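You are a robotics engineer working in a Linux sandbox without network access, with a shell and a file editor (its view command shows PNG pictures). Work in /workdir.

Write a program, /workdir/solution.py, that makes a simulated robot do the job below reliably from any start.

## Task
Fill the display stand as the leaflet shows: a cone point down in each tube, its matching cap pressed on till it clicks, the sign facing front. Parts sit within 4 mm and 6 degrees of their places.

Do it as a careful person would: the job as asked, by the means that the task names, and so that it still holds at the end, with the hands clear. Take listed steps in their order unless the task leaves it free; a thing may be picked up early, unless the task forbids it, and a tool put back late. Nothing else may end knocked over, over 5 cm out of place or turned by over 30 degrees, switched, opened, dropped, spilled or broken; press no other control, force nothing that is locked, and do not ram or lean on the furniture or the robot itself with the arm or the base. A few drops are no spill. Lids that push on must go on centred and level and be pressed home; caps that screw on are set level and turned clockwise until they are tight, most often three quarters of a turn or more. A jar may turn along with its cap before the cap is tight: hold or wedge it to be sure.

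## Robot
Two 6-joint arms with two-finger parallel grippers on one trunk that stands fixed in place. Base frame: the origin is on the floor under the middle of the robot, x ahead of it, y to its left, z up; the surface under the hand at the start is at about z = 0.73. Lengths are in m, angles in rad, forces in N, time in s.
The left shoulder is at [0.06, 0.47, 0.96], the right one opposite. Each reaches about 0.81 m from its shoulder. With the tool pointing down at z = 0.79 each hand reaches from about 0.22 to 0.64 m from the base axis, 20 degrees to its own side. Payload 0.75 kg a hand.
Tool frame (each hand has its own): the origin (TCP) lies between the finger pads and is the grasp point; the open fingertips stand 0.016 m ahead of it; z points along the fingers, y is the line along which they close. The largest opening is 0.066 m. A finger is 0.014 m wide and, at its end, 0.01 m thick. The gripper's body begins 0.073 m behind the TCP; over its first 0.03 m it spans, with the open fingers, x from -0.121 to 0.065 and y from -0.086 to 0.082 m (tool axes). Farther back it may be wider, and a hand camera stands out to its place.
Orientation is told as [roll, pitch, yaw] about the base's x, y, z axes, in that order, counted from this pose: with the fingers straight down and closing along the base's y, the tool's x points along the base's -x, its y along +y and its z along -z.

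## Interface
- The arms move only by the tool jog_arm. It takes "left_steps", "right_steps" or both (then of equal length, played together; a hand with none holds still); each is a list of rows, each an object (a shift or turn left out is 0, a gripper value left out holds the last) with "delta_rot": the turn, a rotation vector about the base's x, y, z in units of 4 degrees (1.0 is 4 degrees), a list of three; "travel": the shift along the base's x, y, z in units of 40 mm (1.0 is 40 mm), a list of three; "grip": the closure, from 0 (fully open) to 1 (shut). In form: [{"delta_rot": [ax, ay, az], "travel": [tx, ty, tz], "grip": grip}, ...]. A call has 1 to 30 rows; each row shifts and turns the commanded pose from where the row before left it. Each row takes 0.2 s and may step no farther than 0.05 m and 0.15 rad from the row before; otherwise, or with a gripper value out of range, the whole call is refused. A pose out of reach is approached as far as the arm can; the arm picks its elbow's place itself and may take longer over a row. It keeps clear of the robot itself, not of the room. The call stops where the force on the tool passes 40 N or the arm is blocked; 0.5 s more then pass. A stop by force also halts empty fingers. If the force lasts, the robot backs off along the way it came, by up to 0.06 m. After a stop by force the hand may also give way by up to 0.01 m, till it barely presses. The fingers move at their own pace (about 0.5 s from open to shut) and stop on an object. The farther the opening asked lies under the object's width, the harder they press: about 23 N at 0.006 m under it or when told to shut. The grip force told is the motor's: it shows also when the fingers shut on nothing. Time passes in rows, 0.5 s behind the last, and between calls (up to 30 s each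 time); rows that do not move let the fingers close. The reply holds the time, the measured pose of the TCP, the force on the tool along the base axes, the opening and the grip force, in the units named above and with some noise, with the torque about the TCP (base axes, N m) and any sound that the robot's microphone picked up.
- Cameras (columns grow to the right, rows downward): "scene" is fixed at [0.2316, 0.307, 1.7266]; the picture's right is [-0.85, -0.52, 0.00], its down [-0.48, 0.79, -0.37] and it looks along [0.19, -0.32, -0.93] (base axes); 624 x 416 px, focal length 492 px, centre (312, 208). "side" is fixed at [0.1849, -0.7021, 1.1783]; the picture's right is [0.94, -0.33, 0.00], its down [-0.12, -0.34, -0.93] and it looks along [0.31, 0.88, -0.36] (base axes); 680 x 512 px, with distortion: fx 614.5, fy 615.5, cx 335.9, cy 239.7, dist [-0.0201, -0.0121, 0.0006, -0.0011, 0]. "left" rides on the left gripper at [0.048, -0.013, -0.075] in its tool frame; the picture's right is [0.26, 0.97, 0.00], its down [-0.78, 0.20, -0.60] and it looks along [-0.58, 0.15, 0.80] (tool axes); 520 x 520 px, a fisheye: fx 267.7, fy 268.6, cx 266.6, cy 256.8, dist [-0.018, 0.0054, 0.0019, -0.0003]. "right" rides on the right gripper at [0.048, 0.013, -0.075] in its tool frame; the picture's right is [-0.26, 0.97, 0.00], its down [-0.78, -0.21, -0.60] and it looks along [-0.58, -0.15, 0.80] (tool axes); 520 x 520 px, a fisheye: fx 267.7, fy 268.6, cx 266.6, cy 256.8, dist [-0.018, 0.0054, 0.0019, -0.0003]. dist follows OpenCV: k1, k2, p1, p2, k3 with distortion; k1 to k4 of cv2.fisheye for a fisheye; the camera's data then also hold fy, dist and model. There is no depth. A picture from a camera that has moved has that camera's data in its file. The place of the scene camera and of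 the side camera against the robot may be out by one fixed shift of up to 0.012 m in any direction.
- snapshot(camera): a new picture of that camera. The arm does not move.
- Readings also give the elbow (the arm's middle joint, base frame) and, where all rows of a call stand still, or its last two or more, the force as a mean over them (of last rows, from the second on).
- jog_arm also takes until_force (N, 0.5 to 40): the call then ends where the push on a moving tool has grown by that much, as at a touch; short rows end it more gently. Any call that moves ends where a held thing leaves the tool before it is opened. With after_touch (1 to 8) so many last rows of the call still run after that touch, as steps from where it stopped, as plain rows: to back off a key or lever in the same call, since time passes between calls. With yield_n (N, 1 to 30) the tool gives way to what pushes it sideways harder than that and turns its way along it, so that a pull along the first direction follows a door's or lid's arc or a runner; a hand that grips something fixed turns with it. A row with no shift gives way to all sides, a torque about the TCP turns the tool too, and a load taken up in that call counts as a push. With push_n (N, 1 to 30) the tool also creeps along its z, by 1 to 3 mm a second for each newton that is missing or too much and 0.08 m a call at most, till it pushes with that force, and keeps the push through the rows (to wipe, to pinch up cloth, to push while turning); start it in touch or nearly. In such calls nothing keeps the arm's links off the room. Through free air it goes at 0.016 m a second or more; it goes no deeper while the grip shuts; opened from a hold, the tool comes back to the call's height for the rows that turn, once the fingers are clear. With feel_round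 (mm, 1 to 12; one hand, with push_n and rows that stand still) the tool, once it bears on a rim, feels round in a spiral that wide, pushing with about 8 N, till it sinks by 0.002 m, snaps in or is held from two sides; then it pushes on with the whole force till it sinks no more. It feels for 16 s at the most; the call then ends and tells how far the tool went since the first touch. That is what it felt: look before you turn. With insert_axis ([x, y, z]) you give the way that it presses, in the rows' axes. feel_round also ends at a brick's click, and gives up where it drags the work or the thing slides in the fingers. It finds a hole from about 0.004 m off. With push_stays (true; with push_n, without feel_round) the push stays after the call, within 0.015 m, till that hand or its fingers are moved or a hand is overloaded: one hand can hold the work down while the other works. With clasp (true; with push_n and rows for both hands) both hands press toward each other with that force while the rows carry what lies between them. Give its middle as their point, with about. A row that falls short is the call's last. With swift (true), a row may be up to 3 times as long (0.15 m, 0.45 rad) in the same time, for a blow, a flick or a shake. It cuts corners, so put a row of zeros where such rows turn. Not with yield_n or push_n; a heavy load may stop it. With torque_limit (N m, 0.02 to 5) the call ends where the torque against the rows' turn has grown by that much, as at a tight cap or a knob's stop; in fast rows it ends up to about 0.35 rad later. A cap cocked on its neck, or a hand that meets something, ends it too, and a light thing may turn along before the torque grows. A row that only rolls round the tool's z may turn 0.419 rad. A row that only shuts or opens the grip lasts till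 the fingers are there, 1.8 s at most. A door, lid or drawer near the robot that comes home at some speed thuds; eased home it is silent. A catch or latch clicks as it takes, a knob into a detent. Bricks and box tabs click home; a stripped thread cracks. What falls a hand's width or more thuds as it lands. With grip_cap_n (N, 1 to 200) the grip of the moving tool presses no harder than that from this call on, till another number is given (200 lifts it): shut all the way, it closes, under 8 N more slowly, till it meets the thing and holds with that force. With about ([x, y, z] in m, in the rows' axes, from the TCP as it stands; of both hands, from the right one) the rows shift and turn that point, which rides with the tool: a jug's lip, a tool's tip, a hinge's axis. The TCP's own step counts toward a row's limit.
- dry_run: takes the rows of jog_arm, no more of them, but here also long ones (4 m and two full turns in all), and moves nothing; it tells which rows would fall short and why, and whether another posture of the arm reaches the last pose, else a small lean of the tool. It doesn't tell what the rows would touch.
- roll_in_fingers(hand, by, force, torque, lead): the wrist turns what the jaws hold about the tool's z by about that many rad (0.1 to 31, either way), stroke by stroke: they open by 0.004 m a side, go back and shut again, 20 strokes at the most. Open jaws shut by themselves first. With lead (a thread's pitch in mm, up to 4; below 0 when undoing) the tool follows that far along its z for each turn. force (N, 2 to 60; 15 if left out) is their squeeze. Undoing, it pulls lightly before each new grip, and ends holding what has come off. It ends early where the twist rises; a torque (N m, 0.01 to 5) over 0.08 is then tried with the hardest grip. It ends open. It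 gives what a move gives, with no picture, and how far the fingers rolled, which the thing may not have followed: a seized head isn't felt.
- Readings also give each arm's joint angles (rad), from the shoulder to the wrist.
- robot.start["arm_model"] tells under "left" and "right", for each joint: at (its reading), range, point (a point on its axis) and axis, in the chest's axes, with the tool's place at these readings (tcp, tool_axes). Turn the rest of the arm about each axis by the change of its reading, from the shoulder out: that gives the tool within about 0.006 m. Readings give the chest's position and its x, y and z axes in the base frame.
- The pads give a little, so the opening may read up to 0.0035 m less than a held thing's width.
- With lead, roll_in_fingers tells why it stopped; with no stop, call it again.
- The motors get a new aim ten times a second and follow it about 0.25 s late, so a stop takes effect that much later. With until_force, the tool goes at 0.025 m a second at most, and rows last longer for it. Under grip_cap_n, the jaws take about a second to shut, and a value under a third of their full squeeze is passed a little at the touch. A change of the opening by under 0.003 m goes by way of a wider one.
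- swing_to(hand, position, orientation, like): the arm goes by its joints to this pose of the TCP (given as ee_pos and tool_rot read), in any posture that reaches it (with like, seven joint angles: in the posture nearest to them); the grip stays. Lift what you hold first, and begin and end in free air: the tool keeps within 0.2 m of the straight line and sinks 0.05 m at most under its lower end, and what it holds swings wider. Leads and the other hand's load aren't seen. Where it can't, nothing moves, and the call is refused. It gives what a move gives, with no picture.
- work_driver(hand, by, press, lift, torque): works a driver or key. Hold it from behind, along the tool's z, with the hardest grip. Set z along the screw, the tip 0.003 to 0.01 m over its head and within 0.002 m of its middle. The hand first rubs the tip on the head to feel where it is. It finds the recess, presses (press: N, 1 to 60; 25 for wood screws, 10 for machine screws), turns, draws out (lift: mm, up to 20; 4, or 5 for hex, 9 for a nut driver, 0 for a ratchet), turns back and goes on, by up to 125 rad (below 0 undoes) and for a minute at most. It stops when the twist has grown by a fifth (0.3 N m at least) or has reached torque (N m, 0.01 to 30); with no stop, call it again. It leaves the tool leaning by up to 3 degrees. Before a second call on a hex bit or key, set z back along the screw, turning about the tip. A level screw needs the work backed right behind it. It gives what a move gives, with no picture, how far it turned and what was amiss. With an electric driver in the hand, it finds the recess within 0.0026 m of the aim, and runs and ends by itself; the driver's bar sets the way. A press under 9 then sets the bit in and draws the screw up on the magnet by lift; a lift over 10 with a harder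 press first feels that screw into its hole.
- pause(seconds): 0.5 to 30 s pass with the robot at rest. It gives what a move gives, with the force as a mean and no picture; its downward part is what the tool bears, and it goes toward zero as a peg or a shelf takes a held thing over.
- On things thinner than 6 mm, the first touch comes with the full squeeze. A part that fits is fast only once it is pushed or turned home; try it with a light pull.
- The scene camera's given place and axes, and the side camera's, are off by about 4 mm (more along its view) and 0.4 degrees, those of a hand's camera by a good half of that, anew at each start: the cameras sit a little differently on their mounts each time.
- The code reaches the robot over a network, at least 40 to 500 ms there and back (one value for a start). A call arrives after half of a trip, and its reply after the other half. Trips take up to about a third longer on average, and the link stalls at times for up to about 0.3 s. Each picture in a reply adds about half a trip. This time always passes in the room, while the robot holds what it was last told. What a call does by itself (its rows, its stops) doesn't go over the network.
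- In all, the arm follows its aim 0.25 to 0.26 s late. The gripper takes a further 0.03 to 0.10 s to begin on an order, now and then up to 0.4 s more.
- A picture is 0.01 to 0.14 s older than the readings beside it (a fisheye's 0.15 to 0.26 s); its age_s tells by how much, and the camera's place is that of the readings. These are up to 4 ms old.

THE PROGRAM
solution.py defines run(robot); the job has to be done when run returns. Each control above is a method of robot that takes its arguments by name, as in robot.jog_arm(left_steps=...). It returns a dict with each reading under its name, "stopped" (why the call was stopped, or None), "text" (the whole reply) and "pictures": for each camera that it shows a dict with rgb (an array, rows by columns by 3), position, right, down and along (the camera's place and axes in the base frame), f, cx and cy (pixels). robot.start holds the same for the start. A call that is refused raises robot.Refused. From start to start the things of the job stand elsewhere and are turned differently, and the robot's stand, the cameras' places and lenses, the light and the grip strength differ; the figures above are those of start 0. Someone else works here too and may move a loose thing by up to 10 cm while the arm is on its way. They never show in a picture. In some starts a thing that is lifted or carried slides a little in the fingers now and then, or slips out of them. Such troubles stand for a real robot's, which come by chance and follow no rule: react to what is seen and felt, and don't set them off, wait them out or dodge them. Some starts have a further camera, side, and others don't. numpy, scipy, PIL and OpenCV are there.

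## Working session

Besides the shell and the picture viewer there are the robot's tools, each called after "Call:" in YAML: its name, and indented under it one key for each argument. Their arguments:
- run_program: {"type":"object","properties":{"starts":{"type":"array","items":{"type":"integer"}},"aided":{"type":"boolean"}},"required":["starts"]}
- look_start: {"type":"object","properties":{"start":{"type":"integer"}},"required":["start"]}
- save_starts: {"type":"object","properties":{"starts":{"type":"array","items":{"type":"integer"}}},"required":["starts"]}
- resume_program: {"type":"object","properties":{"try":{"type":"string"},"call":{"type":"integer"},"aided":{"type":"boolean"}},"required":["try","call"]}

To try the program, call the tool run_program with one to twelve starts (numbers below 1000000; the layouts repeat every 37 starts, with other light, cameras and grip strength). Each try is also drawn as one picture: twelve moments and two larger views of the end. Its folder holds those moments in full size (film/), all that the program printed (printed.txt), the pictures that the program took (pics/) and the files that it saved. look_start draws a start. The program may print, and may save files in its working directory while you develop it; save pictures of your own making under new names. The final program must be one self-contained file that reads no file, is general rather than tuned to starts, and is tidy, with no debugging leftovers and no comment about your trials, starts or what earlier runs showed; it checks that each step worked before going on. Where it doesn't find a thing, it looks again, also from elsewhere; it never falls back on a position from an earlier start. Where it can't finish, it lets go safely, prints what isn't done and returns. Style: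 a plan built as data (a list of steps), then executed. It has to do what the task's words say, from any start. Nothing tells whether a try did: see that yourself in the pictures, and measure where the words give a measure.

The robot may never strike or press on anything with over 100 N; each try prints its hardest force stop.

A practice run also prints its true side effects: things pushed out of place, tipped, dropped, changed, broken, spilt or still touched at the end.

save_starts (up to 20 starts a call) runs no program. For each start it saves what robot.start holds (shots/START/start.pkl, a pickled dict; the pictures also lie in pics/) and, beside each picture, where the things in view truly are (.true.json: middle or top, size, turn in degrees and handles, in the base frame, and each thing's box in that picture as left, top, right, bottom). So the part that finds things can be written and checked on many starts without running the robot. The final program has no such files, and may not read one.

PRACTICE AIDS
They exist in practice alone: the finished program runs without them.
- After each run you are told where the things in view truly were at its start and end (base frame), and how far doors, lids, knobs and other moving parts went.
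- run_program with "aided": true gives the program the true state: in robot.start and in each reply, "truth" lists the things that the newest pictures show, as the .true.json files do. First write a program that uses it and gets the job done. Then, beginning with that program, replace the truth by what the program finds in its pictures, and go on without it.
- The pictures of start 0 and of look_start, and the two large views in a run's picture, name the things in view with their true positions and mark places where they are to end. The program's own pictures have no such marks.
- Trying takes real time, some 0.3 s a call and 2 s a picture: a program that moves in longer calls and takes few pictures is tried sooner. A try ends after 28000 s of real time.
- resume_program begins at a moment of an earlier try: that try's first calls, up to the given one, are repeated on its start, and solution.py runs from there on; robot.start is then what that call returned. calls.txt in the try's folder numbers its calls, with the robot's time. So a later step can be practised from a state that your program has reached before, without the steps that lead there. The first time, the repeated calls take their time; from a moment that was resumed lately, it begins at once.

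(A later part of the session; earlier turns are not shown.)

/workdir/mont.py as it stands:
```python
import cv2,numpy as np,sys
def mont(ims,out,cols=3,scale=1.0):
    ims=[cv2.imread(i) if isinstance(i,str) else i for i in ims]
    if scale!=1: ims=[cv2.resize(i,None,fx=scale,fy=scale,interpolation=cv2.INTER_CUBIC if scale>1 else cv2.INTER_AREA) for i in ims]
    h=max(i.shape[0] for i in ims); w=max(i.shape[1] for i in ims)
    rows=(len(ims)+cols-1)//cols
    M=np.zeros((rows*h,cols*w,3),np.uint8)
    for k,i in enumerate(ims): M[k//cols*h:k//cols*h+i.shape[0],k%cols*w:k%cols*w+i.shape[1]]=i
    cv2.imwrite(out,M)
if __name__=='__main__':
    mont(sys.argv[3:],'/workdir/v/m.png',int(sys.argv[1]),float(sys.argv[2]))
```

```bash
cd /workdir && ls runs/034_start434/pics | grep png | tail -52 | head -10 | tr '\n' ' '; cd runs/034_start434/pics && python /workdir/mont.py 4 0.75 410_right.png 413_right.png 416_right.png 419_right.png 422_right.png 425_right.png 428_right.png 431_right.png 441_right.png 457_right.png 473_right.png 479_right.png; cd /workdir; cat src/i_cell.py; cat src/h_plan.py
```

```text
378_left.png 380_left.png 386_left.png 388_left.png 394_left.png 398_right.png 400_right.png 402_right.png 410_right.png 413_right.png from h_plan import *  # DEV

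# ------------------------------------------------- getting about and looking

PARK = {side: pose(TOOL_DOWN, [0.25, -0.47 * SIDE[side], 1.03]) for side in SIDE}
LOOKOUTS = [(0.42, 0.15), (0.45, -0.15), (0.3, 0.3), (0.26, 0.1), (0.58, 0.25), (0.3, -0.25), (0.6, -0.1), (0.3, -0.05)]
NUDGED = np.array([0.0007, 0.0007, 0, 0, 0, 0.008])
SHOVED = np.array([0.005, 0.005, 0, 0, 0, 0.05])


def rest(part, base, place):
    """Note a part in a seat, with the play that it has there."""
    if part.shape is CONE and base.shape is TUBE:
        part.put(base, place, [0.001, 0.001, 0.0005, 0.03, 0.03, 0], pivot=CONE.height * UP)
    else:
        lean = 0.004 if part.shape is TUBE else 0.012
        part.put(base, place, [0.0004, 0.0004, 0.0005, lean, lean, 0])


class Cell:
    """The robot and the things on its table."""

    def __init__(self, robot):
        self.robot = robot
        self.world = world = World()
        self.arms = {side: Arm(robot, world, side) for side in SIDE}
        self.cameras = {name: world.allot([0.008] * 3 + [0.005] * 3)
                        for name in ("scene", "side") if name in robot.start["pictures"]}
        self.stand, self.leaflet = Body(world, "stand", STAND), Body(world, "leaflet", LEAFLET)
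        self.cone_rack, self.tube_rack = Body(world, "cone rack", CONE_RACK), Body(world, "tube rack", TUBE_RACK)
        self.holder = Body(world, "sign holder", SIGN_HOLDER)
        self.blocks = [self.stand, self.cone_rack, self.tube_rack, self.holder]
        self.parts = [Body(world, colour + " cap", CAP, colour) for colour in COLOURS * 2]
        for rack, name, shape in ((self.tube_rack, "tube", TUBE), (self.cone_rack, "cone", CONE), (self.holder, "sign", SIGN)):
            for seat in rack.shape.seats:
                self.parts.append(Body(world, name, shape))
                rest(self.parts[-1], rack, pose(None, seat))
        self.sign, self.colours = self.parts[-1], None

    def other(self, arm):
        return next(other for other in self.arms.values() if other is not arm)

    def held(self, arm):
        return next((part for part in self.parts if part.parent is arm.hand), None)

    def hulls(self, arm):
        part = self.held(arm)
        return loaded(part.shape, part.local_pose()) if part else hand_solid(round(arm.hand.opening, 3))

    def rise(self, arm, first_step=FAST):
        room, T = Room(self.world), arm.hand.pose()
        high = room.raised(T, self.hulls(arm))
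        if high[2, 3] > T[2, 3] + 0.06:
            arm.move(room.over(T, 0.03), high, step=[first_step, FAST])
        elif high[2, 3] > T[2, 3] + 0.003:
            arm.move(high)

    def cross(self, arm, goal, opening=None):
        """Rise, and cross over everything to a tool pose."""
        other = self.other(arm)
        self.rise(arm)
        room = Room(self.world, more=wire(other.hand.pose(), self.hulls(other)))
        arm.follow(plan_route(room, arm, goal, self.hulls(arm)), opening=opening)

    def park(self, arm):
        if extent(gap(PARK[arm.side], arm.hand.pose())) > 0.06:
            self.cross(arm, PARK[arm.side])

    def park_both(self):
        for arm in sorted(self.arms.values(), key=lambda arm: SIDE[arm.side] * arm.hand.pose()[1, 3]):
            self.park(arm)

    def travel(self, arm, goal, opening=None):
        """Cross to a tool pose once the other arm has made way."""
        self.park(self.other(arm))
        self.cross(arm, goal, opening)

    def check(self, view, body, least, samples=20):
        """Narrow a body's place by a view. False where it isn't there, None where too little of it is in view."""
        sighting = self.world.sight(view, body)
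        trace("sight", name=body.name, sighting=sighting, slot=body.slot)  # DEV
        if len(sighting.hits) < samples:
            return None
        if sighting.contour_share < least or sighting.surprise > 5:
            return False
        self.world.accept(sighting)
        return True

    def observe(self, arm, focus=None):
        """Take a picture with a hand's camera and correct it by the blocks nearby; the focus has to be in its place."""
        view = arm.look()
        eye = view.camera()[:3, 3]
        for block in sorted(self.blocks, key=lambda b: b is not focus):
            if not block.known or (block is not focus and np.linalg.norm(block.foot - eye) > 0.3):
                continue
            if self.check(view, block, 0.62, samples=40) is False and block is focus:
                self.doubt(view, block)
        return view

    def doubt(self, view, block):
        """A block's outline fits badly: it has been shoved a little, or its edges are faint, or it has gone."""
        sure = self.world.P.copy()
        self.world.loosen(block.slot, SHOVED)
        self.world.loosen(view.hand.stray, 4 * view.hand.stray_doubt)
        if not self.check(view, block, 0.7):
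            self.world.P = sure
            if not self.check(view, block, 0.42):
                self.refind(view, block)

    def refind(self, view, body):
        """Seek a body near the place that it has gone from."""
        area = around((body.foot + body.top) / 2, 0.13)
        body.miss()
        find(view, body, area)
        raise Trouble(f"the {body.name} is not where it was")

    def view_of(self, arm, point, far, turn=0.0, tilt=0.0, focus=None, subject=None):
        """A picture of a point from about this far; None where the arm can't get one."""
        T = plan_view(Room(self.world), arm.hand, point, far, turn, tilt, subject)
        if T is None:
            return None
        self.travel(arm, T, opening=None if self.held(arm) else FULL_OPENING)
        return self.observe(arm, focus)

    def arms_near(self, part):
        return sorted(self.arms.values(), key=lambda arm: np.linalg.norm(arm.hand.pose()[:3, 3] - part.top))

    def close_views(self, part, focus, tilt):
        """Pictures of a part from several sides, by the hand that is nearer to it first."""
        for arm, turn in itertools.product(self.arms_near(part), (0.0, 0.7, -0.7)):
            view = self.view_of(arm, part.top, 0.1, turn, tilt, focus, subject=part)
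            if view:
                yield view

    def nearer_arm(self, point):
        return self.arms["left" if point[1] > 0 else "right"]

    def views(self):
        """Pictures of the table: from the fixed cameras with the arms parked, then from the hands' lookouts."""
        self.park_both()
        for name, slot in self.cameras.items():
            view = View(self.world, Picture(self.robot.snapshot(camera=name)["pictures"][name]), slot)
            trace("room", view=view)  # DEV
            for block in self.blocks:
                if block.known:
                    self.check(view, block, 0.7)
            yield view
        for spot in LOOKOUTS:
            view = self.view_of(self.nearer_arm(spot), np.r_[spot, TABLE], 0.28)
            if view:
                yield view

    def seek(self, bodies, enough=all):
        """Look about till all (or any) of these bodies are known."""
        views = self.views()
        while not enough(body.known for body in bodies):
            view = next(views, None)
            if view is None:
                raise Trouble("not found: " + ", ".join(body.name for body in bodies if not body.known))
            for body in bodies:
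                if body.shape is CONE and not body.known:
                    find(view, body, self.world.table + [[-0.08], [0.08]], body.not_at)
                elif not body.known:
                    find(view, body, WORK_AREA, body.not_at if view.is_fixed else ())

    def seek_at_home(self, part):
        """A part that has slipped out just as it was lifted stands in its rack again."""
        rest(part, *part.home)
        view = next(self.close_views(part, part.parent, tilt=0.5), None)
        if not (view and self.check(view, part, 0.7)):
            part.lose()

    def survey(self):
        """Find everything on the table and read the leaflet's plan of the stand."""
        needed = self.blocks[:3] + [self.leaflet, self.holder]
        for view in self.views():
            for body in needed + [part for part in self.parts if part.shape is CAP]:
                if not body.known:
                    find(view, body)
            if self.leaflet.known and not self.colours:
                spots = LEAFLET.dots[:, None] + 0.003 * ALL_WAYS
                colours = [colour_at(view, apply(self.leaflet.pose(), P)) for P in spots]
                self.colours = colours if all(colours.count(colour) == 2 for colour in COLOURS) else None
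            if self.colours and all(body.known for body in needed):
                return self.world.note_table()
        raise Trouble("not found: " + (", ".join(body.name for body in needed if not body.known) or "the leaflet's plan"))

    def calibrate(self, side):
        """Learn how far an arm's readings are out, from views of the stand."""
        arm, seen = self.arms[side], 0
        for far, turn, tilt in ((0.2, 0, 0.1), (0.15, 0.5, 0.3), (0.13, -0.4, 0.5), (0.2, 0.3, 0.0), (0.16, -0.2, 0.2)):
            view = self.view_of(arm, self.stand.top, far, turn, tilt, focus=self.stand)
            if view and seen == 0:
                self.world.accept(self.world.sight_fingers(view))
            seen += view is not None
            if seen == 3:
                return
        raise Trouble(f"the {side} hand can't get a view of the stand")

    def sort_cones(self):
        """Tell the colours of the cones in their rack."""
        cones, rack = [part for part in self.parts if part.shape is CONE], self.cone_rack
        for turn, tilt in ((0, 0.3), (0.6, 0.4), (-0.6, 0.4)):
            view = self.view_of(self.nearer_arm(rack.foot), rack.top + 0.04 * UP, 0.15, turn, tilt, focus=rack)
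            for cone in cones if view else ():
                self.check(view, cone, 0.6)
                cone.colour = cone_colour(view, cone) or cone.colour
            if all(sum(cone.colour == colour for cone in cones) == 2 for colour in COLOURS):
                return
        raise Trouble("the cones' colours can't be told")

    def read_sign(self):
        """Turn the sign's own axes so that its printed face is the front (-y)."""
        sign, prints = self.sign, {}
        arm = self.nearer_arm(sign.foot)
        toward = sign.foot - SHOULDER[arm.side]
        turn = wrap(2 * (yaw_of(sign.pose()) + np.pi / 2 - np.arctan2(toward[1], toward[0]))) / 2
        for more, tilt in ((0, 0.6), (-np.pi * np.sign(turn), 0.0)):
            view = self.view_of(arm, sign.top, 0.1, turn + more, tilt, focus=self.holder)
            if view and self.check(view, sign, 0.55):
                side = np.sign(apply(inv(sign.pose()), view.camera()[:3, 3])[1])
                prints[side] = print_share(view, sign, side)
                trace("note", text=f"print {side} {prints[side]:.3f}")  # DEV
                if prints[side] > 0.05:
                    break
        if not prints:
            raise Trouble("the sign's faces can't be seen")
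        if prints.get(1, 0.02) > prints.get(-1, 0.02):
            rest(sign, sign.parent, spun(sign.local_pose(), np.pi))
from g_arm import *  # DEV

# ---------------------------------------------------------------- planning

PLATFORM_TOP = 0.857
SAFE_LOW = np.array([-2.0, -1.7, -1.05, -2.7, 0.2, -2.98])
SAFE_HIGH = np.array([2.0, 1.17, 1.48, 2.7, 2.16, 2.98])
SPARE = np.array([0.0, 0.06, 0.16, 0.1, 0.08, 0.12])
ALL_WAYS = unit([way for way in itertools.product((-1, 0, 1), repeat=3) if any(way)])
SPINS = np.radians(np.arange(-180, 180, 12))
TILTS = np.radians(np.arange(-60, 85, 5))
SIGN_PLAY = [(0.1, 0, 0), (-0.1, 0, 0)]
MEETING_POINT = np.array([0.38, 0.0, 1.02])


@dataclass(frozen=True)
class Grip:
    """How a kind of part is held: the pinch's depth under its top, the jaws' force and their openings."""
    depth: float
    force: float
    to_take: float
    to_let_go: float


GRIPS = {TUBE: Grip(0.014, 20, 0.033, 0.033), CONE: Grip(0.010, 6, 0.028, 0.028),
         CAP: Grip(0.002, 200, 0.038, 0.038), SIGN: Grip(0.006, 200, 0.02, 0.012)}


def grasp(shape, spin, tilt, aside=0.0, lower=0.0):
    """A tool pose, in a part's axes, that pinches it."""
    R = tool_axes(spin, tilt)
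    return pose(R, np.array([aside, 0, shape.height - GRIPS[shape].depth - lower]) - R @ PINCH)


def tilt_cost(tilt):
    """The camera sees a held part's foot best when the fingers tilt a little away from it."""
    return 1.5 * (tilt - 0.25) ** 2 + (1.0 if tilt < -0.01 else 0.0)


@lru_cache
def grasps(shape, spare=False):
    """(cost, grasp) pairs for a kind of part, the best first; spare ones only serve to hand it over."""
    if shape is SIGN:
        ways = [(tilt_cost(tilt) / 3, grasp(SIGN, spin, tilt, aside))
                for tilt in TILTS[6:-2] for spin in (0, np.pi) for aside in (-0.038, 0, 0.038)]
    else:
        ways = [(tilt_cost(tilt) + (shape is CAP) * 3 * tilt ** 2, grasp(shape, 0, tilt)) for tilt in TILTS]
    if spare and shape is SIGN:
        ways += [(1.0, grasp(SIGN, spin, np.pi, aside, lower=0.03)) for spin in (0, np.pi) for aside in (-0.038, 0.038)]
    if spare and shape in (TUBE, CONE):
        ways += [(1.0, grasp(shape, 0, tilt, lower=0.05)) for tilt in np.radians(np.arange(50, 140, 10))]
    if spare and shape is CONE:
        ways += [(1.5, backed(grasp(CONE, 0, tilt, lower=0.04), 0.005)) for tilt in np.radians([70, 90, 110])]
    return sorted(ways, key=first)


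def spun(T, spin):
    return T @ flat_pose(0, 0, spin, 0)


def spins(shape, T):
    """The turns about its own axis that leave a part at T the same, with the jaws closing level."""
    return (0.0,) if shape is SIGN else SPINS if T[2, 2] > 0.9 else (0.0, np.pi)


def squared(shape, G):
    """A grasp without the spin or lean with which it was taken: the jaws set a part square to them."""
    turn = [np.arctan(G[2, 1] / G[1, 1]), 0, 0] if shape is SIGN else [0, 0, np.arctan2(-G[0, 1], G[1, 1])]
    return pose(rot(turn).T) @ G


def backed(T, distance):
    return T @ pose(None, -distance * UP)


class Hull:
    """A convex piece, grown by a padding."""

    def __init__(self, corners, padding=0.0):
        hull = ConvexHull(corners)
        self.corners, self.padding = corners[hull.vertices], padding
        self.normals = np.r_[np.unique(hull.equations[:, :3].round(2), axis=0), ALL_WAYS]
        self.reach = (self.corners @ self.normals.T).max(0) + padding
        self.wire = np.concatenate([np.linspace(corners[a], corners[b], 6) for a, b, _ in hull.simplices])

    def distance(self, P):
        near = P[np.all((P > self.corners.min(0) - 0.04) & (P < self.corners.max(0) + 0.04), 1)]
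        return (near @ self.normals.T - self.reach).max(1).min(initial=0.04)


@lru_cache
def hand_solid(opening):
    """The hand's hulls; those away from the fingertips are less well known."""
    return [Hull(corners, padding) for corners, padding in zip(hand_hulls(opening), [0, 0, 0.002, 0.002] + [0.004] * 5)]


def loaded(shape, local):
    """The hulls of a hand with a part in it."""
    return hand_solid(round(shape.width(inv(local)), 3)) + [Hull(apply(local, shape.skin))]


def wire(T, hulls):
    return apply(T, np.concatenate([hull.wire for hull in hulls]))


def lowest(T, hulls):
    return min(apply(T, hull.corners)[:, 2].min() - hull.padding for hull in hulls)


class Room:
    """The things that an arm has to keep clear of."""

    def __init__(self, world, but=(), more=np.zeros((0, 3))):
        bodies = [b for b in world.bodies if not isinstance(b.parent, Hand)]
        self.hands, self.table, self.platform_edge = list(world.hands.values()), world.table, world.platform_edge
        self.points = np.concatenate([more] + [apply(b.pose(), b.shape.skin) for b in bodies if b not in but])
        self.ceiling = max([TABLE + 0.125] + [b.top[2] for b in bodies if b.shape is not LEAFLET]) + 0.014

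    def over(self, T, height):
        """A tool pose lifted, on a slant where the robot's platform overhangs."""
        return shifted(T, [np.clip(self.platform_edge + 0.045 - T[0, 3], 0, height), 0, height])

    def raised(self, T, hulls):
        """A tool pose lifted till the hulls can pass over everything."""
        return self.over(T, max(self.ceiling - lowest(T, hulls), 0))

    def free_spots(self):
        """(cost, pose) pairs for places on the table that are clear of everything, those between the arms first."""
        spots = lattice(np.maximum(self.table[0] + 0.02, (0.24, -0.4)), self.table[1] - 0.02, TABLE, 0.035)
        spots = spots[cKDTree(self.points[:, :2]).query(spots[:, :2])[0] > 0.05]
        return sorted(((5 * np.hypot(x - 0.3, 2 * y), pose(None, (x, y, z))) for x, y, z in spots), key=first)

    def clearance(self, side, q, T, hulls):
        _, places, read = chain(side, q)
        P = apply(inv(T), self.points)
        P = P[np.linalg.norm(P - [0, 0, -0.07], axis=1) < 0.24]
        edges, forearm = wire(read @ pose(None, [-FINGER_X, 0, 0]), hulls[2:]), np.linspace(places[2], places[4], 8)
        return min(min(hull.distance(P) for hull in hulls), lowest(T, hulls) - TABLE + 0.004,
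                   np.maximum(edges[:, 0] - self.platform_edge, edges[:, 2] - PLATFORM_TOP).min(),
                   np.linalg.norm(self.points[::7, None] - forearm, axis=-1).min(initial=1.0) - 0.045)

    def squeeze_cost(self, hand, T, hulls, least):
        room = self.clearance(hand.side, rough_joints(hand, T), T, hulls)
        return np.inf if room < least else 3 * max(1 - (room - least) / 0.008, 0) ** 2

    def cheapest(self, hand, poses, hulls, load, limit, margin=1.0):
        """The cost and index of the best of some tool poses, from which the hand must also be able to rise with a load."""
        costs = [posture_cost(hand, T, margin) for T in poses]
        best = limit, None
        for k in np.argsort(costs):
            if costs[k] >= best[0]:
                break
            cost = max(costs[k], posture_cost(hand, self.raised(poses[k], load), margin))
            if cost < best[0]:
                cost += self.squeeze_cost(hand, poses[k], hulls, least=0.003 * margin)
            if cost < best[0]:
                best = cost, k
        return best if best[1] is not None else (np.inf, None)


def rough_joints(hand, T):
    if np.linalg.norm(T[:3, 3] - HAND_LENGTH * T[:3, 2] - SHOULDER[hand.side]) > 0.6:
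        return None
    q = inverse(hand.side, T)
    return None if q is None else q - hand.world.x[hand.offsets]


def posture_cost(hand, T, margin=1.0):
    """Low where the wrist is untwisted and well bent and the elbow is not stretched; plans keep a margin to spare."""
    q = rough_joints(hand, T)
    if q is None or np.any(q < SAFE_LOW + margin * SPARE) or np.any(q > SAFE_HIGH - margin * SPARE):
        return np.inf
    return 0.2 * q[3] ** 2 + 0.1 * q[5] ** 2 + 6 * max(0.65 - q[4], 0) ** 2 + 5 * max(-0.55 - q[2], 0) ** 2


def plan_taking(room, hand, shape, T, G, limit=np.inf):
    """The cost of taking a part that has the pose T by a grasp, and that grasp in its best spin or lean."""
    best = np.inf, None
    for extra, turns in ((0, np.outer(spins(shape, T), UP)), (1.5, SIGN_PLAY if shape is SIGN else [])):
        options = [pose(rot(turn)) @ G for turn in turns]
        cost, k = room.cheapest(hand, [T @ option for option in options], hand_solid(GRIPS[shape].to_take),
                                loaded(shape, inv(G)), min(limit, best[0]) - extra)
        if k is not None:
            best = cost + extra, options[k]
    return best


def taking_cost(room, shape, T):
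    best = np.inf
    for (cost, G), hand in itertools.product(grasps(shape), room.hands):
        best = min(best, cost + plan_taking(room, hand, shape, T, G, best - cost)[0]) if cost < best else best
    return best


def plan_placing(room, hand, shape, G, targets, limit=np.inf, margin=1.0):
    """The cost of the best (cost, pose) target for a part held by a grasp, with its index and the part's spin in it."""
    best = np.inf, None, None
    for index, (extra, target) in enumerate(targets):
        options = spins(shape, target)
        cost, k = room.cheapest(hand, [spun(target, spin) @ G for spin in options], hand_solid(GRIPS[shape].to_let_go),
                                loaded(shape, inv(G)), min(limit, best[0]) - extra, margin)
        if k is not None:
            best = cost + extra, index, options[k]
    return best


def plan_ends(room, shape, targets, limit=np.inf):
    """Each (cost, hand, grasp, target's index) by which a part can be held at a target, the best first."""
    ends = [(cost, hand, G, plan_placing(room, hand, shape, G, targets, limit - cost))
            for (cost, G), hand in itertools.product(grasps(shape), room.hands)]
    return sorted(((cost + more, hand, G, index) for cost, hand, G, (more, index, _) in ends if index is not None), key=first)


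def plan_move(room, shape, T, targets, limit=np.inf):
    """The cost of the best way for one hand to bring a part from the pose T to a target, and that way: [(hand, grasp)]."""
    best = np.inf, None
    for (cost, G), hand in itertools.product(grasps(shape), room.hands):
        if cost >= limit:
            break
        taking, taken = plan_taking(room, hand, shape, T, G, limit - cost)
        if taken is not None:
            cost += taking + plan_placing(room, hand, shape, G, targets, limit - cost - taking)[0]
            if cost < limit:
                limit, best = cost, (cost, [(hand, taken)])
    return best


def plan_carry(room, part, targets, limit=np.inf):
    """Like plan_move, for a part where it is, which may be in a hand."""
    if not isinstance(part.parent, Hand):
        return plan_move(room, part.shape, part.pose(), targets, limit)
    G = inv(part.local_pose())
    return plan_placing(room, part.parent, part.shape, G, targets, limit, margin=0.0)[0], [(part.parent, G)]


def plan_staging(room, part, targets, limit=np.inf):
    """Like plan_carry, with a stop on the table for a new grasp: (None, the part's pose there)."""
    best = np.inf, None
    for _, spot in room.free_spots()[:12]:
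        cost, there = plan_carry(room, part, [(2.0, spot)], limit)
        more, onward = plan_move(room, part.shape, spot, targets, limit - cost) if cost < limit else (np.inf, None)
        if cost + more < limit:
            limit, best = cost + more - 0.5, (cost + more, there + [(None, spot)] + onward)
    return best


def approach(hand, T):
    """The poses by which a hand comes to T in a hand-over; the first gives its camera a view from aside."""
    return [T @ pose(None, [0, SIDE[hand.side] * aside, -back]) for aside, back in ((0.05, 0.07), (0, 0.035), (0, 0))]


def hands_apart(shape, A, taker, B, margin):
    """Whether two hands keep clear of each other while one comes to a part by the grasp B and the other leaves A."""
    if np.linalg.norm(apply(A, PINCH) - apply(B, PINCH)) < 0.03 or A[:3, 2] @ B[:3, 2] > 0.65 - 0.05 * margin:
        return False
    hulls = hand_solid(GRIPS[shape].to_take)
    for giving, taking in [(A, T) for T in approach(taker, B)[::-1]] + [(backed(A, back), B) for back in (0.035, 0.07)]:
        edges = wire(inv(giving) @ taking, hulls)
        if any(hull.distance(edges) < 0.005 + 0.004 * margin for hull in hulls):
            return False
    return True


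def plan_meeting(shape, giver, A, taker, B, margin=1.0):
    """The cost of a hand-over in the air between the arms, the part's pose in it and the taker's grasp."""
    best = np.inf, None, None
    for spin in (0.0,) if shape is SIGN else np.arange(4) * np.pi / 2:
        G = flat_pose(0, 0, spin, 0) @ B
        if not hands_apart(shape, A, taker, G, margin):
            continue
        across = unit(A[:3, 2] - G[:3, 2]) * SIDE[giver.side]
        aside = unit(np.cross(across, [0.3, 0.5, 0.8]))
        axes, middle = np.array([aside, across, np.cross(aside, across)]), (apply(A, PINCH) + apply(G, PINCH)) / 2
        for turn in SPINS:
            R = rot([0, turn, 0]) @ axes
            T = pose(R, MEETING_POINT - R @ middle)
            cost = posture_cost(giver, T @ A, margin)
            if cost < best[0]:
                cost += posture_cost(taker, T @ G, margin) + 0.5 * (2 + T[2, :3] @ (A[:3, 2] + G[:3, 2]))
            if cost < best[0] and (posture_cost(giver, backed(T @ A, 0.07), margin)
                                   + posture_cost(taker, approach(taker, T @ G)[0], margin) < np.inf):
                best = cost, T, G
    return best


def plan_relay(room, part, targets, limit=np.inf):
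    """Like plan_carry, by up to three hand-overs."""
    shape = part.shape
    options = [(cost, hand, G) for cost, G in grasps(shape, True) for hand in room.hands]
    ends = [end[:3] for end in plan_ends(room, shape, targets, limit)]
    if isinstance(part.parent, Hand):
        routes = [(0.0, [(part.parent, inv(part.local_pose()))])]
    else:
        taken = [(cost, hand, *plan_taking(room, hand, shape, part.pose(), G)) for cost, hand, G in options]
        routes = [(cost + more, [(hand, G)]) for cost, hand, more, G in taken if G is not None]

    def handed_on(routes, takers):
        longer, routes = [], sorted(routes, key=first)
        for cost, hand, G in takers:
            for so_far, route in routes:
                giver, A = route[-1]
                more, _, B = plan_meeting(shape, giver, squared(shape, A), hand, G) if giver is not hand else [None] * 3
                if B is not None:
                    longer.append((so_far + cost + more + 1, route + [(hand, B)]))
                    break
        return longer

    best = np.inf, None
    for handed in range(3):
        if not routes or not ends or (handed and best[0] < min(routes, key=first)[0] + ends[0][0] + 4):
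            break
        routes = handed_on(routes, options) if handed else routes
        best = min([best] + handed_on(routes, ends), key=first)
    return best


def plan_view(room, hand, point, far, turn=0.0, tilt=0.0, subject=None):
    """A tool pose above everything, about this far from a point, from which the camera has it in view; or None."""
    toward, hulls = point - SHOULDER[hand.side], hand_solid(FULL_OPENING)
    best = np.inf, None
    for more, off in itertools.product(np.radians(np.arange(0, 70, 7)), (0, -0.35, 0.35, -0.7, 0.7)):
        R = tool_axes(np.arctan2(toward[1], toward[0]) + turn + off, tilt + more)
        T = room.raised(pose(R, point - R @ [0, 0, far]), hulls)
        cost = more + 2 * abs(off) + posture_cost(hand, T)
        if cost < best[0] and subject:
            cost += 6 * hand.world.hidden((T @ hand.lens())[:3, 3], apply(subject.pose(), subject.shape.skin), subject).mean()
        if cost < best[0]:
            cost += room.squeeze_cost(hand, T, hulls, least=0.015)
        if cost < best[0]:
            best = cost, T
    return best[1]


def plan_route(room, arm, goal, hulls):
    """A joint path to a true tool pose that keeps the hulls over everything, or as high as they are at its ends."""
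    hand = arm.hand
    floor = min(room.ceiling, lowest(hand.pose(), hulls), lowest(goal, hulls)) - 0.004
    for arch in (0.0, 0.04, 0.08, 0.14, 0.22, 0.32, 0.45):
        path = arm.arched_path(goal, arch)
        poses = [hand.pose(q=q) for q in path]
        if all(lowest(T, hulls) > floor and room.clearance(hand.side, q, T, hulls) > 0.004 for q, T in zip(path, poses)):
            return path
    raise Trouble("there is no clear way")
```

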